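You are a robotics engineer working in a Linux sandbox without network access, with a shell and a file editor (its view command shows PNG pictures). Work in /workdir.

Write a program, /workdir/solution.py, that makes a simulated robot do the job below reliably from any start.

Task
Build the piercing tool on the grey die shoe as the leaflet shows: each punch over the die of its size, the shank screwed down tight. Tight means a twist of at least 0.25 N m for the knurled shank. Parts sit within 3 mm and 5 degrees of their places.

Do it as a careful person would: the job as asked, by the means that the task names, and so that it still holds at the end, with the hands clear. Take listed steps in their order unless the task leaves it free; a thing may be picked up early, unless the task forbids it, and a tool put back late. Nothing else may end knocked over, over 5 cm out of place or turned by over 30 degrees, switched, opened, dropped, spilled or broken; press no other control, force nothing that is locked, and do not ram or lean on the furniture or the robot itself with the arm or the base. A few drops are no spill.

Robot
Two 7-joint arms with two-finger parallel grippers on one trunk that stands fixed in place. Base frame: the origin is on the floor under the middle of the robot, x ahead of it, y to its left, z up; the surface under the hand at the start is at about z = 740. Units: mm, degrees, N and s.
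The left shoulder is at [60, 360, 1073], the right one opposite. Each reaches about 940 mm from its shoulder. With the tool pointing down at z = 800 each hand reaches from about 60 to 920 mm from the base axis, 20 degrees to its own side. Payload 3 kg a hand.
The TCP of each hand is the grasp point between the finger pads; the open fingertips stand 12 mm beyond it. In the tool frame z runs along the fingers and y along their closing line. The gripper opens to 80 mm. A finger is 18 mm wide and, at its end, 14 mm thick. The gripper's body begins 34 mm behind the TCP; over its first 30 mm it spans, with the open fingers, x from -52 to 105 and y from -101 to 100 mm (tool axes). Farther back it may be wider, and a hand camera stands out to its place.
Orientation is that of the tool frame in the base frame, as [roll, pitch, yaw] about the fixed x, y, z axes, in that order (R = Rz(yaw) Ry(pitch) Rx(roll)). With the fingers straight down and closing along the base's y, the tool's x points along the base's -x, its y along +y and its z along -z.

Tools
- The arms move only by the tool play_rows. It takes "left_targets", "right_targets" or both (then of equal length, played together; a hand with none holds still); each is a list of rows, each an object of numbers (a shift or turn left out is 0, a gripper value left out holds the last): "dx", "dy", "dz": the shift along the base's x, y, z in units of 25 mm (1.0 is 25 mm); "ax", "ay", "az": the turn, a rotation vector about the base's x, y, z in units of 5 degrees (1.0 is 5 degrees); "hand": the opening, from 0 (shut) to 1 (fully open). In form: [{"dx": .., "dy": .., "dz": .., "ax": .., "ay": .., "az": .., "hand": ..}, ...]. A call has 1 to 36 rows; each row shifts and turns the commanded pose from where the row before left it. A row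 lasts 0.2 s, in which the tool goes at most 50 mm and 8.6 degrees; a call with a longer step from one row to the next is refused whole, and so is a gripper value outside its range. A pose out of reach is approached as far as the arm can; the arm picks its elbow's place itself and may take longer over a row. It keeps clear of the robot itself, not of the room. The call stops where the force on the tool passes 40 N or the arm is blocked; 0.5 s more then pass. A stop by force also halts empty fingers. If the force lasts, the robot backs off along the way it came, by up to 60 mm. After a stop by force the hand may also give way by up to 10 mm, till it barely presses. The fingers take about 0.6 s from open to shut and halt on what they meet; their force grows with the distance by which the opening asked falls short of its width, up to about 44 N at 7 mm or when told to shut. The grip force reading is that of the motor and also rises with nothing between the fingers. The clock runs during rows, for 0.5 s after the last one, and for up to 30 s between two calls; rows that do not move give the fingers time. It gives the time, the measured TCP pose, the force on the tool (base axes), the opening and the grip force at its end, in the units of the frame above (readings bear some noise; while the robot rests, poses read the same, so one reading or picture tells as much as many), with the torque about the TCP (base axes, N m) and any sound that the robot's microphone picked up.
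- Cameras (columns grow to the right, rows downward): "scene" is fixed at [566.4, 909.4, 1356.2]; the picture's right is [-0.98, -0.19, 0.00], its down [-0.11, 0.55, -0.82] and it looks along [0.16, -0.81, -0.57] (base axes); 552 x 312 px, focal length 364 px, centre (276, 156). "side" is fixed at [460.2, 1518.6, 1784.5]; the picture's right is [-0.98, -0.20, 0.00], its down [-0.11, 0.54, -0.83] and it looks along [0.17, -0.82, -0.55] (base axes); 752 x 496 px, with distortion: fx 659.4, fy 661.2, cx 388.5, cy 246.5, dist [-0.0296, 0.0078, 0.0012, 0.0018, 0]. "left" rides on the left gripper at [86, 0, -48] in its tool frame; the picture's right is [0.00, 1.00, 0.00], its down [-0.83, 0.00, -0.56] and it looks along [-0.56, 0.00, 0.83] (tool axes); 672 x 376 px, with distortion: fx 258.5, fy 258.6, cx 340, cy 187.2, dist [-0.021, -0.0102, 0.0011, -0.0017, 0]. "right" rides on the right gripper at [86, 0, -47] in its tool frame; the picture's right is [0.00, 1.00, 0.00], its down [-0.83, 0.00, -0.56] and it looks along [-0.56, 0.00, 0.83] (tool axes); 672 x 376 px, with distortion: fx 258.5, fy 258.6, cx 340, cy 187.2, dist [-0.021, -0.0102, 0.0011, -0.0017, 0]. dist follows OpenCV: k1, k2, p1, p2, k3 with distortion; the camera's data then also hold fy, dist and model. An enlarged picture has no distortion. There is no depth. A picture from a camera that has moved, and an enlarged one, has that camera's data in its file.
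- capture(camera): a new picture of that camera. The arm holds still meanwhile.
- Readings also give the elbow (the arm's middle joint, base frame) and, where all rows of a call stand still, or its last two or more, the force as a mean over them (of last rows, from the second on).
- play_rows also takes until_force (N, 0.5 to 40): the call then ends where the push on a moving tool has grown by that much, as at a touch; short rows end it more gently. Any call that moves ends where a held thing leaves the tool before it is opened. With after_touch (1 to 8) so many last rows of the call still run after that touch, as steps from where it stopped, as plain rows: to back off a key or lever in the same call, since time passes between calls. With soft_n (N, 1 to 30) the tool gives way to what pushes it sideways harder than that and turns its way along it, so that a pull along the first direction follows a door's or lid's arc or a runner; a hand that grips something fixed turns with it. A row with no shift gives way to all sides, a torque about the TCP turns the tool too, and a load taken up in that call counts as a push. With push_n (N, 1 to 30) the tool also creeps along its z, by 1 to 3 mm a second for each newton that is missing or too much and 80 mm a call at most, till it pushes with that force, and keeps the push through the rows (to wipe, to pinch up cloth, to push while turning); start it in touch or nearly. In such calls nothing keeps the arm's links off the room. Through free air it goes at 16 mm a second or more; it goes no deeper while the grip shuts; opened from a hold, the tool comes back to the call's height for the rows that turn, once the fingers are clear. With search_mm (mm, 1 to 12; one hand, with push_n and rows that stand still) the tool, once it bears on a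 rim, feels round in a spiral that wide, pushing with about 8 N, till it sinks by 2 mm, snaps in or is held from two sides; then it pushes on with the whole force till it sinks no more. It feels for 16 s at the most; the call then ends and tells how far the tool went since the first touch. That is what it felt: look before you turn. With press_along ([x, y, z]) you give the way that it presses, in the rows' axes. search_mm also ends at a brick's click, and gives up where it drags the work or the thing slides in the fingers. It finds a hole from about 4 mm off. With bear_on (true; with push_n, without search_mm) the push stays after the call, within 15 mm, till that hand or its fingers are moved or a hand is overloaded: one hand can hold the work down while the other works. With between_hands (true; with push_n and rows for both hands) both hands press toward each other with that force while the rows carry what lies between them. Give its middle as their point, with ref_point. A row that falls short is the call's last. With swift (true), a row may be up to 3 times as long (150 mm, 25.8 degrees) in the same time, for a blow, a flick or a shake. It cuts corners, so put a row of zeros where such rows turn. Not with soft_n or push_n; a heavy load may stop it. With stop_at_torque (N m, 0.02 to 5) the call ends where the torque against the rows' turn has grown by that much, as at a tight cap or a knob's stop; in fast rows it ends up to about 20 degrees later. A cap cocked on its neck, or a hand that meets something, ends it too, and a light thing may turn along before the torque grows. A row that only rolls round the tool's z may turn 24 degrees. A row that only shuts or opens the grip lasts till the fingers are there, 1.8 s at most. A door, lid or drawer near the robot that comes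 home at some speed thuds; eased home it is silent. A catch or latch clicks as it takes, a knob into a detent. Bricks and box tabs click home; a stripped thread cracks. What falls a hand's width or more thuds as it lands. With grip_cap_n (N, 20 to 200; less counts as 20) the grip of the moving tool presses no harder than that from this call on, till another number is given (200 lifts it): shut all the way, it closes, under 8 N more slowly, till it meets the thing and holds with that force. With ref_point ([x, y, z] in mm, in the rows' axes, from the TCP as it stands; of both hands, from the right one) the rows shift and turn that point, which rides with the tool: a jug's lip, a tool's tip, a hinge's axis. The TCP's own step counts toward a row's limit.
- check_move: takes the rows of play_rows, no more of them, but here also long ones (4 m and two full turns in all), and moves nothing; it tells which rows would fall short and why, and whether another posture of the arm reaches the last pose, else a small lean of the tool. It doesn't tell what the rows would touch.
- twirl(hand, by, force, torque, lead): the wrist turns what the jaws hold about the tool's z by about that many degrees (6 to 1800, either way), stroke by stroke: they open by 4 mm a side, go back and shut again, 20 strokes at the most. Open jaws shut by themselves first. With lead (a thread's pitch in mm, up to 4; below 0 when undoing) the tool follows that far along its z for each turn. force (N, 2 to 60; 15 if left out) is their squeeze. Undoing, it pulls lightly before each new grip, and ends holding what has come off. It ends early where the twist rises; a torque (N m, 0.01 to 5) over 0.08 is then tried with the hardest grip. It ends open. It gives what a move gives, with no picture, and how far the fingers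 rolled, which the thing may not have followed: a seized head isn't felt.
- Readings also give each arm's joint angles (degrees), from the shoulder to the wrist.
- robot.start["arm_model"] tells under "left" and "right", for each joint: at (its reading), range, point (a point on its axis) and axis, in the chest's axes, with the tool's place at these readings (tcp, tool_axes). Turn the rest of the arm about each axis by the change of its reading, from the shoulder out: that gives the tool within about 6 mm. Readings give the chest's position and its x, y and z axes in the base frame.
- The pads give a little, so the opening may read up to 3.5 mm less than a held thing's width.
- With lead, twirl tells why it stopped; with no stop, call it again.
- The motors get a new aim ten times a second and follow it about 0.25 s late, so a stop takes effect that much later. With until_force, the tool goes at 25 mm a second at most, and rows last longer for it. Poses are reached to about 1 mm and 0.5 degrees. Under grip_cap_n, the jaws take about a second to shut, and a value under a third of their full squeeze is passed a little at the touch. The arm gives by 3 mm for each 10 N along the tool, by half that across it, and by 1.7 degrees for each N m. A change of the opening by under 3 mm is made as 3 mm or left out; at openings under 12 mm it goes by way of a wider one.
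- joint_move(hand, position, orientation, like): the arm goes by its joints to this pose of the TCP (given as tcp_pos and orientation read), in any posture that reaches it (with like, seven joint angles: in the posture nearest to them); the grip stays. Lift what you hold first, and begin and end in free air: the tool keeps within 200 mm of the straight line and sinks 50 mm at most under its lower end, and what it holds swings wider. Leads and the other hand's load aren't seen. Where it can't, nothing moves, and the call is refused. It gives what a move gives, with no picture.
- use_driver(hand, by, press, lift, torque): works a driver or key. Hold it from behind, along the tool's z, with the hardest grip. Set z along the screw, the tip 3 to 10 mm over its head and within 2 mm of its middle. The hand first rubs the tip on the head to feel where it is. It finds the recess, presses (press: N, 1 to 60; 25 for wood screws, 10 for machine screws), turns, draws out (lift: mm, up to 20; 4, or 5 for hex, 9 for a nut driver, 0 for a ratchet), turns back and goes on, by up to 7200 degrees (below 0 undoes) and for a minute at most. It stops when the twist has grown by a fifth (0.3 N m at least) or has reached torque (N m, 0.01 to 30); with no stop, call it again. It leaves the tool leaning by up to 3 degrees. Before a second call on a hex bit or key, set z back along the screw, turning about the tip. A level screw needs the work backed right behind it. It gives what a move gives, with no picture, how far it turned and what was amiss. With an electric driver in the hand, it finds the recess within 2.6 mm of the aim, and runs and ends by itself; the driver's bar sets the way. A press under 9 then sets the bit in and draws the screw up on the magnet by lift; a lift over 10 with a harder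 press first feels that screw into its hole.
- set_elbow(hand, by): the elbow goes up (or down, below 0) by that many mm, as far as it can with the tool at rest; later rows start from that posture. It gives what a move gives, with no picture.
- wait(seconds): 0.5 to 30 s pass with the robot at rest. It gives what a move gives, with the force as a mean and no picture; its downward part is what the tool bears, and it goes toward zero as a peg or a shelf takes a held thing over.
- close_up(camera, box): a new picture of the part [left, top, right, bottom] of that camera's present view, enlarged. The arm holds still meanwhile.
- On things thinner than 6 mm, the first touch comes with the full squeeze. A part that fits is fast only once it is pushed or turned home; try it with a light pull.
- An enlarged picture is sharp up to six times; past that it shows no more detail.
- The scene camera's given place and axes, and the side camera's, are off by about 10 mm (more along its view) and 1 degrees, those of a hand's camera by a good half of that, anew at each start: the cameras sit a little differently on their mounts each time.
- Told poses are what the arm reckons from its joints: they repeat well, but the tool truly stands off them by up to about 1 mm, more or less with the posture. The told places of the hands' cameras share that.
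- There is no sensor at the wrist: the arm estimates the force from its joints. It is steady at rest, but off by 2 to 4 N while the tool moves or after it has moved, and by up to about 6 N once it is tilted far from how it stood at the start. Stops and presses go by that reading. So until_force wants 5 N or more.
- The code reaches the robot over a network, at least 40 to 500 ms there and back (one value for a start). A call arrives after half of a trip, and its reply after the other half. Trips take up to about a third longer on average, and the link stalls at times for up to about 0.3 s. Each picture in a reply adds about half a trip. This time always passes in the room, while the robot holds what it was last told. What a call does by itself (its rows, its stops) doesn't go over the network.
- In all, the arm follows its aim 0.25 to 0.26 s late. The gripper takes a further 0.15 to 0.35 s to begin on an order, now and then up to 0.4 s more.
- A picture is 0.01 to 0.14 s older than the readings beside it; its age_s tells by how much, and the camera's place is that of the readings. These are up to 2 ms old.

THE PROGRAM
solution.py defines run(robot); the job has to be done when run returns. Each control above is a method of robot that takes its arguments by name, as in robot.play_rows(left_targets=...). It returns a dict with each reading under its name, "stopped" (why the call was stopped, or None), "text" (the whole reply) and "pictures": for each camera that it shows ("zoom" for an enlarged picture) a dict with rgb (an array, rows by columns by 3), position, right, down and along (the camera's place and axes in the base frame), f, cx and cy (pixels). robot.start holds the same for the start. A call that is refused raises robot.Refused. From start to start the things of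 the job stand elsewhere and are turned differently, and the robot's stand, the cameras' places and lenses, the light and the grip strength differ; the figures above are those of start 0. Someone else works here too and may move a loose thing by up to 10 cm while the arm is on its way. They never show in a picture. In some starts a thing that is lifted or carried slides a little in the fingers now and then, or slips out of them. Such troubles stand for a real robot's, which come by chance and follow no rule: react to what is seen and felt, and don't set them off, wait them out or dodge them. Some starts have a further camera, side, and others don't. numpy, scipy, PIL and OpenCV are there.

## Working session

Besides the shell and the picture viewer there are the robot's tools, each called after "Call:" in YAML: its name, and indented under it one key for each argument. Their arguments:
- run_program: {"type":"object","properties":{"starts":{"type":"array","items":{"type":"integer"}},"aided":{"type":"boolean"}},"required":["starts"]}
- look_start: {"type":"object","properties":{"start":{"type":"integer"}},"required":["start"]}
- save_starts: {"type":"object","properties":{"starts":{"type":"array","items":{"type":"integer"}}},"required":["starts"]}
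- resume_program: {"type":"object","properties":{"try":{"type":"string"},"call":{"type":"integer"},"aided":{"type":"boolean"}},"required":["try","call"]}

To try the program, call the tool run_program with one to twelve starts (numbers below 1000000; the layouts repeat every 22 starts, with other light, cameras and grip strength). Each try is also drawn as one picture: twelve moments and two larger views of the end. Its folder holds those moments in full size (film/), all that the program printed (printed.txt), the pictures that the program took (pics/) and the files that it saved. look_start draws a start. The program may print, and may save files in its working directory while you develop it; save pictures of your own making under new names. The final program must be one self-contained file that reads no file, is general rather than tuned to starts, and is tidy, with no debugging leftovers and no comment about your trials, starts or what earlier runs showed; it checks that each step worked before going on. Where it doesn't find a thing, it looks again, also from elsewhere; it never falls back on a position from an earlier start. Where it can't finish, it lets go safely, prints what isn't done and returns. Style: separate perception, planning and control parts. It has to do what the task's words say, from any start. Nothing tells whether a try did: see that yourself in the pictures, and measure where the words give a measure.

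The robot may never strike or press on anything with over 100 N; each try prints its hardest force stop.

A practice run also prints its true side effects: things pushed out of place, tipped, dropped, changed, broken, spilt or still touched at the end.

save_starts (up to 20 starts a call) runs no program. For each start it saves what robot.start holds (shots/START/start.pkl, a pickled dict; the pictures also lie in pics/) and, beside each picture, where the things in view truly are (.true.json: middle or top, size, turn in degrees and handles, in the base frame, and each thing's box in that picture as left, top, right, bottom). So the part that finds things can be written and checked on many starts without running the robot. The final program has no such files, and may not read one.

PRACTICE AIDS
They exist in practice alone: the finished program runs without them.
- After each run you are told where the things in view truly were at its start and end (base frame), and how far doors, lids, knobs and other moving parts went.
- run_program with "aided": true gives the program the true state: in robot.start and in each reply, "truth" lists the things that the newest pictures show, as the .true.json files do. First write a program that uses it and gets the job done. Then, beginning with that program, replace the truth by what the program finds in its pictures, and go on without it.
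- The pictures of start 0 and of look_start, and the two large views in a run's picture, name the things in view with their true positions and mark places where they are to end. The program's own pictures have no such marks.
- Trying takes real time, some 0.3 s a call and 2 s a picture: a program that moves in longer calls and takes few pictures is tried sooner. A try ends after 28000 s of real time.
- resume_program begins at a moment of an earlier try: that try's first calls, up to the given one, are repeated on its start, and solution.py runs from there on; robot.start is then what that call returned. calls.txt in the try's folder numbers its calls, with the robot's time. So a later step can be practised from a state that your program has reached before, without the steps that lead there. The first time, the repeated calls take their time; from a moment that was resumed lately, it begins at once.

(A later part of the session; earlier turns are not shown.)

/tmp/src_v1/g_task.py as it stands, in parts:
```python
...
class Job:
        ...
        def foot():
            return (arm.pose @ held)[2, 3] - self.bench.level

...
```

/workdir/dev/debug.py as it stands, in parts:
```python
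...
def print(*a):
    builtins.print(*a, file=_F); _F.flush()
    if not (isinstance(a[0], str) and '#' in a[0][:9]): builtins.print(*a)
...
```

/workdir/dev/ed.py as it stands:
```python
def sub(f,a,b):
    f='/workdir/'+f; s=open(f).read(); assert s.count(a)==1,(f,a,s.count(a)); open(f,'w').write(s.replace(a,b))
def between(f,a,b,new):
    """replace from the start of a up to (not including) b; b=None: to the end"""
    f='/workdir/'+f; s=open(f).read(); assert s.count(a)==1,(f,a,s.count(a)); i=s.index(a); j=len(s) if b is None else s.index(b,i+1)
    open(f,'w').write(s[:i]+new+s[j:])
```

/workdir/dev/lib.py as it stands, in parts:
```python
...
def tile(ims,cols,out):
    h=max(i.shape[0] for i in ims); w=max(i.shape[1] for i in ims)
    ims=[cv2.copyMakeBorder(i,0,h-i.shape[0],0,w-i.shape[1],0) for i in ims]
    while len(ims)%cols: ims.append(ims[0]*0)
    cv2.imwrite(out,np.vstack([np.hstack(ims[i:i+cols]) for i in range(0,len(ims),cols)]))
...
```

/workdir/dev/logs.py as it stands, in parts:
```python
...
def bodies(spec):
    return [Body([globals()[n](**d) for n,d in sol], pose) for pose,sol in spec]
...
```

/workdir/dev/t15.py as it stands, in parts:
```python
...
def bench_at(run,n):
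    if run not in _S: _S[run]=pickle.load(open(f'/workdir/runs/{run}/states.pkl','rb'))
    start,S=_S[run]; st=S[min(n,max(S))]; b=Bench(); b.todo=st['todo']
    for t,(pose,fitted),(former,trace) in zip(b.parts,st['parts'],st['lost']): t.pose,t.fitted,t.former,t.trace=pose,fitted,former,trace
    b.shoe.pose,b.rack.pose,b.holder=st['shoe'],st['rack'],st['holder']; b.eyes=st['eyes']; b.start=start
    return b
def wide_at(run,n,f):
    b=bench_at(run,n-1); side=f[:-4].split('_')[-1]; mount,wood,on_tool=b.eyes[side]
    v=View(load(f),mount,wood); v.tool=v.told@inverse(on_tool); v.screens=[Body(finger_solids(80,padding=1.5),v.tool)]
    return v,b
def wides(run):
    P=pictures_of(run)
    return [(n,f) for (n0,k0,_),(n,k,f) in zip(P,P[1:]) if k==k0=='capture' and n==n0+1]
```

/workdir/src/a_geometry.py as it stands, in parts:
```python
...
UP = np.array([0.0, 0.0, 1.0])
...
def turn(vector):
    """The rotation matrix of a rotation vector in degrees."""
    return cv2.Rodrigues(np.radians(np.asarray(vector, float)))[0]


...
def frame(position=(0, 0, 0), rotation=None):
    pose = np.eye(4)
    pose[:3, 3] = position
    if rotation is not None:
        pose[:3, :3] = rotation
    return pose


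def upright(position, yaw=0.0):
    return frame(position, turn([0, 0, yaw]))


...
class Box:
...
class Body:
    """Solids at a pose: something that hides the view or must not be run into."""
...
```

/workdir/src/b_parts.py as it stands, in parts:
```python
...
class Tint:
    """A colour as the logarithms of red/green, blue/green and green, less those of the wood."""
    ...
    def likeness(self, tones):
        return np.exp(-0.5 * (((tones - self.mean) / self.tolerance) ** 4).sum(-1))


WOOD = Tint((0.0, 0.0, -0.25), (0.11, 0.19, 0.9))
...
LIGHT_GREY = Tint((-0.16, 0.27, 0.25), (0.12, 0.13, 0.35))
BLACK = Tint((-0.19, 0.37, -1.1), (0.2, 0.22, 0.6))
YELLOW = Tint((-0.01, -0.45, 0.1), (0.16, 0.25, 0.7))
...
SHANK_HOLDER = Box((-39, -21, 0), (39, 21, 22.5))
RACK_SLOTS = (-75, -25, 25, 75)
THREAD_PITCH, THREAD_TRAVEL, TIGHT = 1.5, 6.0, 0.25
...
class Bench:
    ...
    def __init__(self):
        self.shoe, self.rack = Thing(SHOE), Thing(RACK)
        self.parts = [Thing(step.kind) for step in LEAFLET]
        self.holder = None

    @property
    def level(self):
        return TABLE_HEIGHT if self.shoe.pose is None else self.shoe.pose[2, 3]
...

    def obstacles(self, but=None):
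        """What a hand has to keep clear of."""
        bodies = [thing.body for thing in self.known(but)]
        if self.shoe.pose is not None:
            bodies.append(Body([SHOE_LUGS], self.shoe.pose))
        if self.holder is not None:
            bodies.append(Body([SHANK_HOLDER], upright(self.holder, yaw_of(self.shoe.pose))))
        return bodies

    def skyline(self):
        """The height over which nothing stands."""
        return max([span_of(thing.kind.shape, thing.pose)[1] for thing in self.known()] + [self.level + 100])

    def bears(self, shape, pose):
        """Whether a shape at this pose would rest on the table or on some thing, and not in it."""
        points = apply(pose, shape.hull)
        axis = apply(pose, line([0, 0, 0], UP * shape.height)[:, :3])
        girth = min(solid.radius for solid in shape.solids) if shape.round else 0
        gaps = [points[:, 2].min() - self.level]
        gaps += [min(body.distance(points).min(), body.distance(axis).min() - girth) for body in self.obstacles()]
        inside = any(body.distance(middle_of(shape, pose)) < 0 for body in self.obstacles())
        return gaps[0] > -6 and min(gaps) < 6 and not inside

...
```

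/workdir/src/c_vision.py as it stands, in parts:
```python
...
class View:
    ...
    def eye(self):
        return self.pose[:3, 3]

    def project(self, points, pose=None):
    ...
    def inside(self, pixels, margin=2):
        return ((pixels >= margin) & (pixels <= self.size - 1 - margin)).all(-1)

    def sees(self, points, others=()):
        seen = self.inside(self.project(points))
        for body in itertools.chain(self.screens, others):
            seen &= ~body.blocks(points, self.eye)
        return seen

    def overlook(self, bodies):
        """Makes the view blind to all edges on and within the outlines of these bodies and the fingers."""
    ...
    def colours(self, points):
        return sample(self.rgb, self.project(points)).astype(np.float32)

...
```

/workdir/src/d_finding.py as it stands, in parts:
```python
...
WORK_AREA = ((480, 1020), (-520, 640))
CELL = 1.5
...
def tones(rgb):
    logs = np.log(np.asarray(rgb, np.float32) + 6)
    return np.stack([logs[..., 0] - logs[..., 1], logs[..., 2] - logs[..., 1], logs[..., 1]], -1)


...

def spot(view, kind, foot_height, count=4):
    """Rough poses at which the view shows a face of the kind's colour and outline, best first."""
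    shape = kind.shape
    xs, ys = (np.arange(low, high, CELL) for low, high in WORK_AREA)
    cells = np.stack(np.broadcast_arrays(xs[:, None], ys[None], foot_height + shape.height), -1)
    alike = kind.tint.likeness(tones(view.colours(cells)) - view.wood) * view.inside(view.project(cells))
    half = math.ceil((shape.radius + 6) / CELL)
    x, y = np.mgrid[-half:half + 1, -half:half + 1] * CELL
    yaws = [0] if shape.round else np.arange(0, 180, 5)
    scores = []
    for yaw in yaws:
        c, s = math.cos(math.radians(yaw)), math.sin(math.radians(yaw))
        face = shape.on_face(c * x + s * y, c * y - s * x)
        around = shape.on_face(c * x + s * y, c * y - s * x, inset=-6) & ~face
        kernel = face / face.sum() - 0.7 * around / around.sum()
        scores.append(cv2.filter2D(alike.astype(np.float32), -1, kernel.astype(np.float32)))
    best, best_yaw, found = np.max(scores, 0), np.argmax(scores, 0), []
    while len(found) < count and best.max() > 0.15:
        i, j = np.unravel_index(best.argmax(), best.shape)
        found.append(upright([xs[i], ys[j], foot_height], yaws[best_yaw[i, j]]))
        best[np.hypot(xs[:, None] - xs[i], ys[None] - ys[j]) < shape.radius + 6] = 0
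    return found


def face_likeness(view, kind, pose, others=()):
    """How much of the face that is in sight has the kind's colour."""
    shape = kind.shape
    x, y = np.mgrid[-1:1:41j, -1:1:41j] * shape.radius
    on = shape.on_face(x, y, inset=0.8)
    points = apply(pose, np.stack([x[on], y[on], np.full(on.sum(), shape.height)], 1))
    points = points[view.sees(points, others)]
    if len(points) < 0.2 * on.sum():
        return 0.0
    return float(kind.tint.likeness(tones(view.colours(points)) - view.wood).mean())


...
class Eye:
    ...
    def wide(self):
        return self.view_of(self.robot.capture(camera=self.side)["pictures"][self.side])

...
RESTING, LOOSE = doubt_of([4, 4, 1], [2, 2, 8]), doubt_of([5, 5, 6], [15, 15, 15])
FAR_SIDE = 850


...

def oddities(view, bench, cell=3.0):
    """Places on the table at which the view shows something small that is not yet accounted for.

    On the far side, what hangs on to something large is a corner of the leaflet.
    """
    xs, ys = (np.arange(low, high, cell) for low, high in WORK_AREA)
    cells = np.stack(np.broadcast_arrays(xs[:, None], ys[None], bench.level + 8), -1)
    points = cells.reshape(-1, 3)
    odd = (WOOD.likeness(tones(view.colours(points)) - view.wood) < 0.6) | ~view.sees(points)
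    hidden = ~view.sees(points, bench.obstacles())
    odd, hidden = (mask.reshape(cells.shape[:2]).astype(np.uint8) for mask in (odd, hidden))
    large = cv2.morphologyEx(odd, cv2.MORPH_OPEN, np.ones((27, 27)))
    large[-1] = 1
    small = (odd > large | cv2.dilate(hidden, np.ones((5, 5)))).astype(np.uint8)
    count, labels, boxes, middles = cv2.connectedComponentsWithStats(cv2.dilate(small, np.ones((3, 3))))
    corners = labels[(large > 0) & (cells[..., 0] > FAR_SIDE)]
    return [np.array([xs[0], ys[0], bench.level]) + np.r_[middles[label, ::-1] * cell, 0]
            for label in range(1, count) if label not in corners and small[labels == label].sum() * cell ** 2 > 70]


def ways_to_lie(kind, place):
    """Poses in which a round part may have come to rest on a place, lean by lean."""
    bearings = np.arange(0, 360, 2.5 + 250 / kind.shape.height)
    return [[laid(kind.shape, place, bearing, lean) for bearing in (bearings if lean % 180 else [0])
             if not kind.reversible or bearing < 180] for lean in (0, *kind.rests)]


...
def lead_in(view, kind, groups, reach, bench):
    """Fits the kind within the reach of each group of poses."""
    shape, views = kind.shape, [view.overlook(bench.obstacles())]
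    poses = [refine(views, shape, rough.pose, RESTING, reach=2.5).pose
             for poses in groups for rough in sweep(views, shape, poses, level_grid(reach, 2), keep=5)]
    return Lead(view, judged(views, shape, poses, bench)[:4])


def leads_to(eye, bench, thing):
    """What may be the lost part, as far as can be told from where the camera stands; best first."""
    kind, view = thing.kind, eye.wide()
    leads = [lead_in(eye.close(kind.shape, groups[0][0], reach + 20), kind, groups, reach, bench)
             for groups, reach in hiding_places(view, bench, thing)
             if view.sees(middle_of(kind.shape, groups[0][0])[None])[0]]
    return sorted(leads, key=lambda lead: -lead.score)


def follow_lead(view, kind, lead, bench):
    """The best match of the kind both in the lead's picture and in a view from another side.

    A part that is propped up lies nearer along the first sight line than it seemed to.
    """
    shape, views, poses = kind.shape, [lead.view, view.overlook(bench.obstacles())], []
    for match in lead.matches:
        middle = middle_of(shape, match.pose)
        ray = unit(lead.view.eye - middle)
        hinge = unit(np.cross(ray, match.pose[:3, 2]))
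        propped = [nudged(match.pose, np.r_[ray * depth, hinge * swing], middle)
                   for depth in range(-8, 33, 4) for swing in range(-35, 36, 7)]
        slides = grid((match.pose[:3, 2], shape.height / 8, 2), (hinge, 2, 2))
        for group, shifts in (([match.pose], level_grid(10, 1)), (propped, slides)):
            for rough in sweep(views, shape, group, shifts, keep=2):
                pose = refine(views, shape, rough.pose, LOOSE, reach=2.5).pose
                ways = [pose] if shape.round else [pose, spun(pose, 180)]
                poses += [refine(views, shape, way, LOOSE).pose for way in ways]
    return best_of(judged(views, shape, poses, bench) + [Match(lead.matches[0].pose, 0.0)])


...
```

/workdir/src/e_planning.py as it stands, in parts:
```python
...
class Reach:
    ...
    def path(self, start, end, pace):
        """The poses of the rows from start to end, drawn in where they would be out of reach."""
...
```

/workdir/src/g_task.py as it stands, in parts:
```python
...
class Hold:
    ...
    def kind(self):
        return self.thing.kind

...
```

```bash
cd /workdir; cat dev/ed.py dev/exp.sh dev/exp_head.py dev/check.sh; cat dev/x_go1.py; cat > /tmp/e.py <<'E'
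exec(open('/workdir/dev/ed.py').read())
B,D,P='/workdir/src/b_parts.py','/workdir/src/d_finding.py','/workdir/src/e_planning.py'
sub(B,'''BLACK = Tint(''','''PAPER = Tint((-0.15, 0.25, 0.4), (0.09, 0.11, 0.35))
BLACK = Tint(''')
sub(B,'''        self.holder = None

    @property
    def level''','''        self.holder = None      # the middle of the foot of the shank's holder
        self.leaflet = None     # the two ends of its foot

    @property
    def level''')
sub(B,'''RACK_SLOTS = (''','''LEAFLET_LEAN, LEAFLET_DEPTH, LEAFLET_HEIGHT = 30, 150, 300
RACK_SLOTS = (''')
sub(B,'''    def obstacles(self, but=None):
        """What a hand has to keep clear of."""
        bodies''','''    def bodies(self, but=None):
        """The known things with their fittings."""
        bodies''')
sub(B,'''        return bodies

''','''        return bodies

    def obstacles(self, but=None):
        """What a hand has to keep clear of."""
        if self.leaflet is None:
            return self.bodies(but)
        x, y, _ = self.leaflet[1] - self.leaflet[0]
        pose = upright(self.leaflet[0], -math.degrees(math.atan2(x, y))) @ frame(rotation=turn([0, LEAFLET_LEAN, 0]))
        return self.bodies(but) + [Body([Box((0, 0, 0), (LEAFLET_DEPTH, math.hypot(x, y), LEAFLET_HEIGHT))], pose)]

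''')
sub(B,'girth) for body in self.obstacles()]','girth) for body in self.bodies()]')
sub(B,'< 0 for body in self.obstacles())','< 0 for body in self.bodies())')
sub(D,'''def spot(view''','''def likeness(view, tint, points):
    return tint.likeness(tones(view.colours(points)) - view.wood)


def table_cells(height, cell=CELL):
    """A level grid of points over the work area, by x and y."""
    xs, ys = (np.arange(low, high, cell) for low, high in WORK_AREA)
    return np.stack(np.broadcast_arrays(xs[:, None], ys[None], height), -1)


def spot(view''')
sub(D,'''    shape = kind.shape
    xs, ys = (np.arange(low, high, CELL) for low, high in WORK_AREA)
    cells = np.stack(np.broadcast_arrays(xs[:, None], ys[None], foot_height + shape.height), -1)
    alike = kind.tint.likeness(tones(view.colours(cells)) - view.wood) * view.inside(view.project(cells))
''','''    shape, cells = kind.shape, table_cells(foot_height + kind.shape.height)
    alike = likeness(view, kind.tint, cells) * view.inside(view.project(cells))
''')
sub(D,'''        i, j = np.unravel_index(best.argmax(), best.shape)
        found.append(upright([xs[i], ys[j], foot_height], yaws[best_yaw[i, j]]))
        best[np.hypot(xs[:, None] - xs[i], ys[None] - ys[j]) < shape.radius + 6] = 0
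''','''        cell = np.unravel_index(best.argmax(), best.shape)
        found.append(upright(cells[cell] - UP * shape.height, yaws[best_yaw[cell]]))
        best[np.linalg.norm(cells - cells[cell], axis=-1) < shape.radius + 6] = 0
''')
sub(D,'float(kind.tint.likeness(tones(view.colours(points)) - view.wood).mean())','float(likeness(view, kind.tint, points).mean())')
sub(D,'FAR_SIDE = 850\n','')
between(D,'def oddities(','def ways_to_lie(','''def note_leaflet(view, bench, cell=2.0):
    """Notes the leaflet's foot: the longest line yet seen that has the table before it and paper behind it."""
    cells = table_cells(bench.level, cell)
    seen = view.sees(cells.reshape(-1, 3), bench.bodies()).reshape(cells.shape[:2])
    wood, paper = (seen & (likeness(view, tint, cells) > 0.6) for tint in (WOOD, PAPER))
    border = (wood[:-4] & paper[3:-1] & paper[4:]).astype(np.uint8)
    lines = cv2.HoughLinesP(border, 1, math.radians(0.25), 40, minLineLength=100 / cell, maxLineGap=150 / cell)
    feet = [cells[2:][rows, columns] for columns, rows in ([] if lines is None else lines.reshape(-1, 2, 2).mT)]
    feet = [foot[foot[:, 1].argsort()] for foot in feet] + ([] if bench.leaflet is None else [bench.leaflet])
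    bench.leaflet = max(feet, key=lambda foot: np.ptp(foot[:, 1]), default=None)


def oddities(view, bench, cell=3.0):
    """Places on the table at which the view shows something small that is not yet accounted for."""
    cells = table_cells(bench.level + 8, cell)
    points = cells.reshape(-1, 3)
    odd = (likeness(view, WOOD, points) < 0.6) | ~view.sees(points)
    hidden = ~view.sees(points, bench.obstacles())
    odd, hidden = (mask.reshape(cells.shape[:2]).astype(np.uint8) for mask in (odd, hidden))
    large = cv2.morphologyEx(odd, cv2.MORPH_OPEN, np.ones((27, 27)))
    small = (odd > large | cv2.dilate(hidden, np.ones((5, 5)))).astype(np.uint8)
    count, labels = cv2.connectedComponents(cv2.dilate(small, np.ones((3, 3))))
    return [cells[labels == label].mean(0) - 8 * UP
            for label in range(1, count) if small[labels == label].sum() * cell ** 2 > 70]


''')
sub(D,'[view.overlook(bench.obstacles())]','[view.overlook(bench.bodies())]')
sub(D,'view.overlook(bench.obstacles())], []','view.overlook(bench.bodies())], []')
sub(D,'''    kind, view = thing.kind, eye.wide()
''','''    kind, view = thing.kind, eye.wide()
    note_leaflet(view, bench)
''')
E
python3 /tmp/e.py; python3 -c "import numpy,cv2;print(numpy.__version__,cv2.__version__)"; grep -n "def ways_to_lie" src/d_finding.py
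```

```text
def sub(f,a,b):
    f='/workdir/'+f; s=open(f).read(); assert s.count(a)==1,(f,a,s.count(a)); open(f,'w').write(s.replace(a,b))
def between(f,a,b,new):
    """replace from the start of a up to (not including) b; b=None: to the end"""
    f='/workdir/'+f; s=open(f).read(); assert s.count(a)==1,(f,a,s.count(a)); i=s.index(a); j=len(s) if b is None else s.index(b,i+1)
    open(f,'w').write(s[:i]+new+s[j:])
#!/bin/bash
# dev/exp.sh RUN CALL file.py -> solution.py = src + debug + state of that try at that call + experiment's trial(job, robot)
cd /workdir; cat src/*.py dev/debug.py > solution.py
python3 - "$1" "$2" >> solution.py <<'P'
import pickle,sys,base64,zlib
start,S=pickle.load(open(f'runs/{sys.argv[1]}/states.pkl','rb')); n=int(sys.argv[2])
print(f"CALL={n}\nSTATE={base64.b64encode(zlib.compress(pickle.dumps((start,S[min(n,max(S))],[next((S[k]['parts'][i][0] for k in sorted(S,reverse=True) if k<=n and S[k]['parts'][i][0] is not None),None) for i in range(11)]))))!r}")
P
cat dev/exp_head.py "$3" >> solution.py; python3 -c "import ast;ast.parse(open('solution.py').read())"
dev/check.sh
import base64, zlib
def restore(robot):
    start, st, FORMER = pickle.loads(zlib.decompress(base64.b64decode(STATE)))
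    for p in start['pictures'].values(): p['rgb'] = np.full((376, 672, 3), 100, np.uint8)
    spy = _Spy(robot); spy.start = start; DBG['n'] = CALL
    job = Job(spy); b = job.bench
    for t, (pose, fitted) in zip(b.parts, st['parts']): t.pose, t.fitted = pose, fitted
    b.shoe.pose, b.rack.pose, b.holder = st['shoe'], st['rack'], st['holder']
    if b.holder is not None and b.holder.ndim == 2: b.holder = b.holder[:3, 3] - UP * SHANK.stand
    for t, (former, trace) in zip(b.parts, st.get('lost', [])): t.former, t.trace = former, trace
    for e in job.eyes.values(): e.mount, e.wood, e.on_tool = st['eyes'][e.side]
    job.to_do = job.to_do[-st['todo']:]
    job.arms['left'].play([STILL])
    for t, former in zip(b.parts, FORMER):
        if t.pose is None and t.former is None:
            arm = min(job.arms.values(), key=lambda a: a.width); t.former, t.trace = former, arm.pose[:3, 3]
    return job, spy
def go_on(job, count=99):
    try:
        for step in LEAFLET[12 - len(job.to_do):][:count]: job.persist(job.fit, step)
        if count == 99: job.persist(job.tighten); job.clear()
    except Trouble as t: print('STOPPED', t)
def tr(spy, *names, cam='left'):
    r = spy.capture(camera=cam)
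    print('    ', [(t['name'][-11:], t['centre'], t['yaw'], t['tilt']) for t in r['truth'] if any(n in t['name'] for n in names)])
def say(tag, arm): print(tag, _t(), _st(arm), 'g', arm.reading('grip_force'))
def part(job, kind, i=0): return [t for t in job.bench.parts if t.kind is kind][i]
def run(robot):
    try: trial(*restore(robot))
    finally:
        pickle.dump(LOG, open('log.pkl', 'wb')); pickle.dump((DBG.get('start'), STATES), open('states.pkl', 'wb'))
#!/bin/bash
# imports solution.py in a scratch directory
mkdir -p /tmp/chk && cd /tmp/chk && python3 -c "
import runpy; g = runpy.run_path('/workdir/solution.py'); assert callable(g['run']); print('imports ok')"
def trial(job, spy):
    go_on(job, 1)
    tr(spy, 'spring', 'pillar', 'button', 'punch', 'shank', 'plate')
2.3.5 4.12.0
300:def ways_to_lie(kind, place):Traceback (most recent call last):
  File "/tmp/e.py", line 3, in <module>
    sub(B,'''BLACK = Tint(''','''PAPER = Tint((-0.15, 0.25, 0.4), (0.09, 0.11, 0.35))
    ~~~^^^^^^^^^^^^^^^^^^^^^^^^^^^^^^^^^^^^^^^^^^^^^^^^^^^^^^^^^^^^^^^^^^^^^^^^^^^^^^
    BLACK = Tint(''')
    ^^^^^^^^^^^^^^^^^
  File "<string>", line 2, in sub
FileNotFoundError: [Errno 2] No such file or directory: '/workdir//workdir/src/b_parts.py'
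```

```bash
cd /workdir; sed -i "s#'/workdir/src/#'src/#g" /tmp/e.py; python3 /tmp/e.py; sed -i 's/lines.reshape(-1, 2, 2).mT)\]/lines.reshape(-1, 2, 2).swapaxes(1, 2))]/' src/d_finding.py; cat > /tmp/a.py <<'E'
exec(open('/workdir/dev/t15.py').read())
runs=[os.path.basename(d) for d in sorted(glob.glob('runs/045*')+glob.glob('runs/047*')+glob.glob('runs/053*')+glob.glob('runs/054*'))]
for run in runs:
  out=[]; seen=set()
  for n,f in wides(run)[1:]:
    v,b=wide_at(run,n,f)
    if b.rack.pose is None: b=bench_at(run,n+12)
    key=tuple((v.eye/20).round())
    if key in seen or b.rack.pose is None: continue
    seen.add(key)
    note_leaflet(v,b); out.append('-' if b.leaflet is None else '%d,%d>%d,%d'%tuple(b.leaflet[:,:2].ravel()))
  print(run[4:],' | '.join(out[:7]))
E
python3 /tmp/a.py
```

```text
start100 1014,-168>926,88
start55 906,6>1014,386
start57 932,-8>1014,236
start58 900,-6>974,412 | 898,-12>974,408
start59 910,52>902,482 | 914,48>902,476 | 910,134>902,468
start60 1010,-126>932,294 | 1008,-132>930,290 | 1006,-126>930,294 | 1006,-136>932,286
start61 944,70>1014,474 | 954,98>1014,440 | 946,62>1014,448
start62 918,-12>1014,284 | 916,-14>1014,278
start63 1004,-228>898,192 | 996,-208>896,204
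start78 1014,-142>928,94
start66 946,62>1014,378 | 944,56>1006,326 | 946,54>1014,364 | 946,58>1014,362
start67 946,14>1014,438 | 946,8>1014,434
start68 912,54>1014,414 | 914,56>1014,416
start69 1014,28>930,262 | 1014,26>930,260
start70 986,-146>1014,180 | 986,-150>1014,176 | 986,-146>1004,48 | 986,-150>1000,-14 | 986,-154>1008,74 | 986,-154>1002,14
start71 894,-6>904,426
start72 920,0>950,426 | 918,-6>950,414
start73 912,38>1014,446 | 910,32>1014,446
start74 966,-178>934,248 | 966,-194>938,234 | 966,-192>942,168
start75 914,-48>1000,366 | 916,-54>998,360 | 914,-50>1000,366
start76 1014,56>904,392 | 1014,62>908,390
start77 910,6>1014,368 | 908,4>1014,362
start122 1014,-172>924,90 | 1014,-170>926,78 | 1014,-164>930,74
start66 946,68>1014,370 | 946,56>1004,324 | 946,58>1014,366 | 948,64>1014,370
start71 894,-6>904,424 | 898,-14>902,416
start79 928,-8>1014,238 | 920,-46>1014,230 | 920,-42>1014,236 | 1014,-154>922,-50 | - | 918,-38>1014,244 | 918,-28>1014,254
start80 898,-4>978,422 | 900,-10>972,410
start81 916,56>906,480
start82 1010,-124>928,294 | 1006,-128>928,290
start83 966,172>1014,452 | 962,168>1014,444 | 944,62>1014,430
start84 920,-10>1014,260
start85 994,-212>894,202 | 994,-216>894,198 | 998,-224>896,194
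start88 980,200>1014,356
start89 942,10>1010,436 | 944,8>976,218 | 946,10>976,194
start1 942,16>1006,438 | 942,14>1008,438 | 946,10>980,240 | 946,26>968,168 | 944,6>1006,426
start12 1014,-168>926,94 | 1014,-150>876,236 | 1014,-156>928,90 | 1014,-158>924,94 | 1014,-170>972,-48 | 1014,-164>922,86
start14 900,-4>974,414 | 898,-8>980,414 | 900,-2>976,410 | 902,8>964,340 | 898,-2>972,404 | 900,-2>976,406 | 898,12>976,400
start16 1010,-124>926,294 | 1008,-126>926,288 | 960,126>930,288 | 1006,-134>932,284 | 1006,-124>948,160 | 1008,-124>938,232 | 1002,-122>926,292
start18 908,-32>1014,278 | 914,-16>1014,288 | 912,-26>1014,266 | 910,-36>1014,270 | 906,-34>992,208 | 952,102>1014,286 | 910,-20>1014,288
start19 1000,-214>896,200 | 998,-212>916,122 | 1002,-228>898,188 | 1000,-226>894,192 | 998,-224>898,192
start3 1014,34>928,268 | 1014,30>848,494 | 1014,22>930,258 | 968,156>932,260 | 1014,24>930,256 | 1014,26>932,254 | -
start5 896,-8>904,416 | 896,-10>912,422 | 894,-20>906,406 | 896,-22>904,406 | 892,-20>902,368 | 894,-20>902,370 | 892,-20>902,372
start7 916,54>1014,454 | 978,296>1014,436 | 910,32>1014,440 | 914,26>1014,440 | 912,32>992,348 | 910,38>1014,438 | 918,50>1014,448
start9 916,-46>1004,362 | 916,-54>1002,364 | 954,120>1004,356 | 934,50>1004,358 | 914,-60>1002,356 | 918,-62>1002,356 | 916,-60>1004,356
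```

```bash
cd /workdir; cat > /tmp/e.py <<'E'
exec(open('/workdir/dev/ed.py').read())
D='src/d_finding.py'
between(D,'def note_leaflet(','def oddities(','''def note_leaflet(view, bench, cell=2.0):
    """Notes the leaflet's foot: the longest line at which the wood ends for good and paper begins."""
    cells = table_cells(bench.level, cell)
    seen = view.sees(cells.reshape(-1, 3), bench.bodies()).reshape(cells.shape[:2])
    wood, paper = (np.uint8(seen & (likeness(view, tint, cells) > 0.6)) for tint in (WOOD, PAPER))
    paper[cv2.dilate(wood, np.ones((12, 1)), anchor=(0, 0)) > 0] = 0
    lines = cv2.HoughLinesP(wood[:-4] & paper[4:], 1, math.radians(0.25), 40,
                            minLineLength=100 / cell, maxLineGap=110 / cell)
    if lines is not None:
        columns, rows = max(lines.reshape(-1, 2, 2), key=lambda ends: np.ptp(ends[:, 0])).T
        bench.leaflet = cells[rows + 2, columns][columns.argsort()]


''')
E
python3 /tmp/e.py; python3 /tmp/a.py | tail -24
```

```text
start76 1014,48>904,394 | 1014,56>904,384
start77 910,6>1014,374 | 914,-2>1014,370
start122 1014,-164>920,90 | 1014,-176>924,86 | 1014,-176>926,76
start66 944,66>1014,386 | 944,56>1004,324 | 944,58>1014,374 | 944,62>1014,382
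start71 892,-6>904,428 | 896,-14>898,412
start79 926,-12>1014,250 | 918,-44>1014,236 | - | 920,-46>978,124 | 922,-40>1012,226 | 916,-40>1014,234 | 916,-28>1014,260
start80 900,-4>974,420 | 898,-10>976,414
start81 916,56>906,482
start82 1010,-124>922,284 | 1004,-128>928,292
start83 962,170>1014,466 | 960,166>1014,456 | 942,62>1014,438
start84 918,-14>1014,262
start85 996,-212>890,198 | 1000,-222>894,198 | 1000,-228>896,194
start88 978,200>1014,372
start89 942,10>1010,436 | 944,8>976,218 | 944,8>974,194
start1 942,16>1000,432 | 940,16>1004,436 | 948,8>980,240 | 944,14>966,168 | 942,6>1008,428
start12 1014,-172>922,94 | 1014,-168>922,92 | 1014,-162>926,90 | 1014,-162>926,96 | 1014,-174>968,-44 | 1014,-178>920,88
start14 898,-4>980,422 | 896,-8>930,162 | 900,-2>976,410 | 902,4>964,340 | 898,-2>976,410 | 898,-8>976,406 | 898,-12>968,398
start16 1008,-124>926,296 | 1004,-126>930,292 | 962,126>936,290 | 1012,-144>926,284 | 1004,-124>974,40 | 1008,-122>938,216 | 1002,-120>922,288
start18 910,-38>1014,280 | 910,-16>1014,292 | 912,-26>1014,270 | 966,132>1014,272 | 908,-42>990,210 | 952,102>1014,292 | 908,-20>1014,296
start19 1000,-214>894,202 | 1000,-214>916,122 | 1000,-228>898,188 | 1004,-232>896,192 | 1000,-228>896,192
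start3 1014,26>928,268 | 1014,20>934,252 | 1014,20>930,264 | 966,156>932,260 | 1014,22>928,256 | 1014,28>930,254 | -
start5 896,-8>908,428 | 894,-10>900,166 | 894,-20>906,406 | 894,-22>904,406 | 894,-18>904,368 | 892,-18>902,370 | 890,-20>904,370
start7 916,46>1014,454 | 976,294>1014,446 | 914,28>1014,442 | 914,24>1012,440 | 914,30>994,356 | 912,30>1014,442 | 918,44>1014,454
start9 914,-42>1006,368 | 914,-52>958,156 | 952,120>1000,356 | 936,50>1002,358 | 914,-62>1000,356 | 910,-56>1002,358 | 914,-60>996,338
```

```bash
cd /workdir; cat > /tmp/e.py <<'E'
exec(open('/workdir/dev/ed.py').read())
D='src/d_finding.py'
sub(D,'''    if lines is not None:
        columns, rows = max(lines.reshape(-1, 2, 2), key=lambda ends: np.ptp(ends[:, 0])).T
        bench.leaflet = cells[rows + 2, columns][columns.argsort()]
''','''    for columns, rows in [] if lines is None else lines.reshape(-1, 2, 2).swapaxes(1, 2):
        if bench.leaflet is None or np.ptp(columns) * cell > np.ptp(bench.leaflet[:, 1]):
            bench.leaflet = cells[rows + 2, columns][columns.argsort()]
''')
sub(D,"the longest line at which","the longest line yet seen at which")
E
python3 /tmp/e.py; cat > /tmp/b.py <<'E'
exec(open('/workdir/dev/t15.py').read())
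s=open('src_v5/d_finding.py').read(); FAR_SIDE=850
exec(s[s.index('def oddities'):s.index('def ways_to_lie')].replace('def oddities','def old_oddities'))
runs=[os.path.basename(d) for d in sorted(glob.glob('runs/053*')+glob.glob('runs/054*'))]
for run in runs:
  out=[]; seen=set(); leaf=None; tot=0
  for n,f in wides(run)[1:]:
    v,b=wide_at(run,n,f)
    key=tuple((v.eye/20).round())+(b.todo,)
    if key in seen or b.todo==13: continue
    seen.add(key); old=old_oddities(v,b); b.leaflet=leaf; tot+=1
    note_leaflet(v,b); leaf=b.leaflet; new=oddities(v,b)
    add=[p for p in new if not any(np.linalg.norm(p-q)<10 for q in old)]; rem=[p for p in old if not any(np.linalg.norm(p-q)<10 for q in new)]
    if add or rem: out.append(f'{n}:'+' '.join(['+%d,%d'%tuple(p[:2]) for p in add]+['-%d,%d'%tuple(p[:2]) for p in rem]))
  if tot: print(run[4:],tot,' | '.join(out))
E
python3 /tmp/b.py
```

```text
start122 2 232:+928,58 +982,-96 +999,120 | 281:+991,-123
start66 2 101:+944,88 +982,259 +1002,347 | 355:+945,81 +966,183 +1000,38 +989,285 +1013,394
start79 10 230:+925,2 +999,216 | 237:+920,-8 +999,221 | 250:+923,1 +1012,264 | 258:+922,-8 +999,218 | 265:+932,18 +999,213 | 271:+934,26 +999,-72 +999,221 | 277:+920,-42 +1014,269 | 283:+945,-57 +1014,269 | 322:+952,-58 +998,225 | 359:+921,-14 +998,226
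start83 1 264:+998,388
start89 3 98:+939,34 | 151:+939,33 | 163:+939,35
start1 4 92:+936,35 +1002,421 | 144:+936,38 +997,397 | 263:+940,56 +992,383 | 303:+940,59 +991,379
start12 5 101:+926,59 +983,-100 | 164:+926,59 +983,-101 | 176:+928,57 +981,-94 | 307:+998,-142 | 366:+1014,-187
start14 22 96:+904,62 +986,364 | 183:+905,11 +926,181 +953,323 | 188:+904,16 +924,176 +948,302 | 195:+904,12 +925,173 +955,336 | 200:+885,15 +920,154 +951,316 | 206:+873,4 +932,217 +958,351 | 214:+880,9 +914,137 | 218:+868,13 +940,255 | 250:+883,20 +925,185 +953,326 | 255:+885,25 +923,179 +948,305 | 261:+883,21 +925,185 +955,338 | 266:+881,16 +918,156 +950,319 | 274:+873,3 +932,215 +958,349 | 282:+878,3 +914,136 | 286:+872,7 +937,242 | 343:+882,11 +945,300 | 348:+882,13 +947,309 | 379:+885,26 +923,176 | 385:+894,64 | 434:+883,19 +920,162 +950,318 | 518:+882,15 +946,305 | 526:+882,17 +946,301
start16 14 103:+923,258 +989,-87 | 237:+926,260 +945,162 +989,-81 | 279:+928,258 +955,107 +992,-77 | 441:+991,-96 | 448:+937,186 +991,-91 | 455:+934,202 +991,-87 | 461:+934,194 +990,-99 | 468:+938,192 +988,-63 | 474:+925,259 +948,143 +992,-85 | 480:+927,260 +957,98 +991,-76 | 534:+936,198 +991,-83 | 541:+944,156 +991,-84 | 626:+939,185 +991,-83 | 634:+944,156 +991,-83
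start18 6 127:+922,29 +999,254 | 222:+905,-27 +997,-90 +1000,260 | 286:+944,-56 +946,103 | 436:+1000,-67 +1000,257 | 463:+911,-13 +950,118 +1014,305 | 472:+911,-13 +948,113 +1014,305
start19 4 100:+920,63 +987,-200 | 232:+937,-2 +986,-196 | 273:+896,167 +931,27 +977,-156 | 288:+896,169 +930,29 +977,-154
start3 15 138:+986,78 | 159:+986,78 | 246:+932,233 | 284:+934,232 +989,77 | 317:+994,63 | 461:+1005,19 | 467:+932,229 +1001,33 | 473:+952,171 +1009,9 | 481:+945,189 +999,35 | 488:+969,131 | 494:+934,230 +972,122 | 502:+933,237 +992,66 | 516:+932,228 +1002,31 | 541:+932,234 +971,124 | 615:+1006,16
start5 11 132:+888,51 +956,394 | 245:+885,29 +885,143 +893,318 | 286:+886,21 +893,308 | 334:+882,400 +886,0 +887,114 | 338:+881,402 +886,4 +887,116 | 344:+882,401 +887,15 +890,96 +893,289 | 348:+891,369 +886,40 | 353:+891,386 +889,53 +891,183 +1001,475 | 358:+888,397 +888,17 +893,191 +999,-16 | 361:+888,9 +894,146 | 426:+888,11 +895,145
start7 7 111:+948,94 +999,9 +994,391 | 236:+944,203 +994,396 | 293:+916,74 +940,177 +987,367 | 329:+915,82 +946,209 +993,392 | 358:+915,86 +945,205 +994,396 | 483:+913,59 +960,254 +995,392 | 513:+912,56 +948,202
start9 6 99:+920,14 +942,119 +1000,334 | 224:+988,332 | 241:+940,113 +988,332 | 299:+916,-8 +978,282 | 376:+939,105 +979,287 | 392:+909,-33 +978,285
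```

```bash
cd /workdir; cat > /tmp/e.py <<'E'
exec(open('/workdir/dev/ed.py').read())
D='src/d_finding.py'
sub(D,'''    cells = table_cells(bench.level + 8, cell)
''','''    cells = table_cells(bench.level, cell)
''')
sub(D,'''    return [cells[labels == label].mean(0) - 8 * UP
            for label in range(1, count) if small[labels == label].sum() * cell ** 2 > 70]
''','''    places = [cells[labels == label].mean(0) for label in range(1, count)
              if small[labels == label].sum() * cell ** 2 > 70]
    return [place + [8, 8, 0] * (view.eye - place) / (view.eye - place)[2] for place in places]
''')
E
python3 /tmp/e.py; python3 /tmp/b.py
```

```text
start122 2 232:-898,216 | 281:+544,616 -543,405 -543,489
start66 2 101:+545,-113 -546,-199 -546,240 -546,309 -699,228 -795,-80 -821,296 -831,350
start79 10 237:-543,39 -543,557 -543,621 -832,236 | 250:-833,240 | 271:-770,284 | 283:+921,-41 +978,-82 | 322:+961,-85 | 359:+920,-41
start83 1 264:-938,77
start89 3 98:+544,362 -543,108 -795,-122 | 151:+541,-270 +541,-70 -543,-200 -546,363 -795,-124 | 163:+541,-202 +544,363 -795,-122
start1 4 92:+541,112 +996,418 -543,-200 -543,333 -835,259 | 144:+541,168 +994,391 -543,-235 -543,341 -834,261 | 263:+545,402 -833,269 | 303:+545,-83 -546,386 -546,483 -546,534 -546,578
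start12 5 101:-543,258 -795,-310 | 164:+541,-176 -543,-296 -543,281 -795,-308 | 176:+541,-204 -543,-302 -795,-308 -897,212 | 307:-819,189 -896,222
start14 22 96:+980,360 -759,412 -842,328 | 183:+902,-8 | 188:+900,-7 -753,416 -836,334 | 195:+902,-9 | 200:+548,583 +875,-3 | 206:+862,16 +896,-31 -733,224 -843,325 | 214:+872,-4 | 218:+862,19 | 250:+861,14 +897,-29 | 255:+541,-229 +860,15 +897,-29 -837,333 | 261:+861,14 +896,-29 | 266:+871,-1 -549,578 | 274:+862,17 +897,-31 -733,224 -844,325 | 282:+872,-4 | 286:+862,19 | 343:+541,612 +873,-5 -833,345 | 348:+872,-3 -540,54 -540,204 -540,309 -833,345 | 379:+541,-227 +541,156 +860,17 +899,-30 -757,413 -839,330 | 385:+541,-242 +541,186 +860,16 +899,-30 -543,416 -757,413 -839,330 | 434:+548,446 +871,-1 | 518:+873,-4 -693,-133 -792,-167 -792,-82 -832,345 | 526:+871,-1
start16 14 103:+548,-329 -732,328 -806,263 -818,420 | 237:+541,523 -543,2 -809,435 | 441:+541,21 +541,135 -543,-332 | 448:-543,-334 | 455:+549,-35 +549,170 -549,138 | 461:-763,37 | 534:+549,-274 | 541:+541,49 +541,413 -543,-236 | 626:+549,-271 -549,-260 | 634:+541,-313 +541,67 +541,422 -543,-233
start18 6 127:+541,-189 -822,338 -844,406 | 222:+541,-62 +541,382 +985,-82 -543,500 -792,-199 -820,346 -842,412 | 286:+955,-88 | 436:+541,-357 +1000,270 | 472:+541,-4 -540,-467
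start19 4 100:+541,-467 +541,-271 +541,42 -543,-290 -702,273 -798,282 | 232:+541,586 -540,291 -702,287 -793,307 -807,239 -892,184
start3 15 138:+545,45 +545,282 +545,358 -546,-275 -546,149 -808,417 -845,304 | 159:-808,417 -846,304 | 246:+541,228 +541,376 +541,560 -543,24 -694,-133 -842,318 | 317:-925,258 | 461:+541,-380 +541,21 | 467:+541,-495 | 473:+737,-164 -549,-496 | 494:+548,361 -549,374 | 516:-543,-317 | 615:-543,48 -543,155 -543,191
start5 11 132:+541,-244 +541,36 +544,293 +949,389 -543,167 -739,422 -792,-203 -811,303 | 245:-543,573 -792,-91 -805,321 | 286:+545,583 -543,80 -543,285 -546,567 -546,623 -792,-94 -806,321 | 334:+879,401 | 338:+541,563 +879,401 -543,618 -792,-94 | 344:+880,401 | 348:+886,406 -792,-185 | 353:+888,411 +991,469 | 358:+877,405
start7 7 111:+541,-147 +940,89 +986,12 -543,-283 -741,346 -797,260 -844,366 | 236:+520,321 -518,307 -540,137 -540,228 -791,276 -839,378 -904,50 | 329:+541,-96 | 358:+541,-93 +541,486 -538,-55 | 513:+541,-478 +541,-194
start9 6 99:+990,318 -785,412 -837,290 | 224:+975,-97 -543,410 -694,-133 -779,426 -832,305 | 241:-543,-92 -543,384 -781,419 -831,303 | 376:+548,349 -549,380 -549,441 | 392:+548,35 +548,158 -549,185
```

```bash
cd /workdir; cat > /tmp/e.py <<'E'
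exec(open('/workdir/dev/ed.py').read())
D='src/d_finding.py'
sub(D,'''    small = (odd > large | cv2.dilate(hidden, np.ones((5, 5)))).astype(np.uint8)
''','''    small = np.uint8(odd > cv2.dilate(large | hidden, np.ones((5, 5))))
''')
E
python3 /tmp/e.py; cat > /tmp/b.py <<'E'
exec(open('/workdir/dev/t15.py').read())
import re
s=open('src_v5/d_finding.py').read(); FAR_SIDE=850
exec(s[s.index('def oddities'):s.index('def ways_to_lie')].replace('def oddities','def old_oddities'))
runs=[os.path.basename(d) for d in sorted(glob.glob('runs/03[4-9]*')+glob.glob('runs/04[57]*')+glob.glob('runs/053*')+glob.glob('runs/054*')) if os.path.exists(d+'/states.pkl')]
NO=NN=0
for run in runs:
  out=[]; leaf=None
  rec=[(int(m[1]),m[2],np.array(m[3].split(),float)) for m in re.finditer(r'#(\d+) RECOVER ([a-z ]+) 0.00 \[([^]]*)\]',open(f'runs/{run}/log.txt').read())]
  try: W=wides(run)[1:]; bench_at(run,10**6)
  except Exception as e: continue
  last=None
  for n,f in W:
    r=next((r for r in rec if r[0]>=n),None)
    if r is None or r is last or 'plate' in r[1]: continue
    try: v,b=wide_at(run,n,f)
    except KeyError: continue
    if b.todo==13: continue
    last=r; old=old_oddities(v,b); b.leaflet=leaf
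    note_leaflet(v,b); leaf=b.leaflet; new=oddities(v,b)
    d=[min([np.linalg.norm((p-r[2])[:2]) for p in L]+[999]) for L in (old,new)]; NO+=len(old); NN+=len(new)
    out.append(f'{n}{r[1].split()[-1][:3]}:{d[0]:.0f}/{d[1]:.0f}')
  if out: print(run,' '.join(out))
print(NO,NN)
E
python3 /tmp/b.py
```

```text
034_start0 167pil:4/3 230pil:5/12 335spr:9/9 465pun:2/5
034_start1 133but:3/4 271spr:8/7
034_start2 102but:2/3
034_start3 136but:4/5 193pil:255/554 274pil:303/593 287pil:302/592 309pil:308/619 322pil:315/631 335pil:323/650 347pil:319/653 360pil:329/663
034_start4 109but:4/3 203pil:308/519 223pil:27/999 235pil:38/999 248pil:268/999 317pil:268/204 374pil:267/999
034_start5 188pil:2/2
034_start6 354pun:2/2
034_start7 267spr:8/8 429sha:12/12
035_start49 131but:3/2 212pil:999/999
035_start52 126but:5/5
035_start55 118but:1/1 140but:4/4
045_start58 95but:4/4
045_start60 139but:3/3 280spr:8/8
045_start61 261spr:5/5
047_start66 243spr:7/7 277spr:7/7 292spr:7/7 307spr:7/7 322spr:7/7 336spr:7/7 351spr:7/7 363spr:7/7
047_start70 270spr:12/12
047_start74 236spr:6/6 289spr:5/5
053_start122 232spr:6/6 281spr:8/8
053_start66 101but:5/5 355pun:13/12
053_start79 230spr:30/30 283spr:14/14 322spr:9/9
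053_start83 264spr:10/10
053_start89 98but:4/4 151but:2/2 163but:4/3
054_start1 92but:5/5 144but:4/3 263spr:7/7 303spr:6/7
054_start12 101but:5/6 164but:5/5 366spr:10/10
054_start14 96but:5/5 183pil:999/544 343pil:421/391 379pil:236/505
054_start16 103but:4/3 279spr:7/7 441sha:225/226 534sha:292/291 580sha:285/306 626sha:293/294 673sha:297/296 720sha:295/295
054_start18 127but:1/1 286spr:8/7 436sha:5/5 463sha:5/5 502sha:10/11
054_start19 100but:3/2 273spr:8/8 288spr:7/6
054_start3 138but:4/4 159but:4/2 284spr:4/4 317spr:4/4 461sha:62/61 615sha:52/51
054_start5 132but:3/3 286spr:7/7
054_start7 111but:5/4 293spr:9/9 329spr:0/4 358spr:7/7 483sha:5/2 513sha:7/7
054_start9 99but:3/4 299spr:6/6
273 113
```

```bash
cd /workdir; cat > /tmp/c.py <<'E'
exec(open('/workdir/dev/t15.py').read())
s=open('src_v5/d_finding.py').read(); FAR_SIDE=850
exec(s[s.index('def oddities'):s.index('def ways_to_lie')].replace('def oddities','def old_oddities'))
ims=[]
for run,n0,cnt in (('034_start3',193,3),('034_start4',203,3)):
  leaf=None
  for n,f in [w for w in wides(run) if w[0]>=n0][:cnt]:
    v,b=wide_at(run,n,f); old=old_oddities(v,b); b.leaflet=leaf; note_leaflet(v,b); leaf=b.leaflet; new=oddities(v,b)
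    im=v.rgb[...,::-1].copy()
    for L,c,r in ((old,(0,0,255),14),(new,(0,255,0),18)):
        for p in L: cv2.circle(im,tuple(v.project(p+8*UP).astype(int)),r,c,1)
    ims.append(im)
tile(ims,2,'v/a.png')
E
python3 /tmp/c.py
```

```text
(no output)
```

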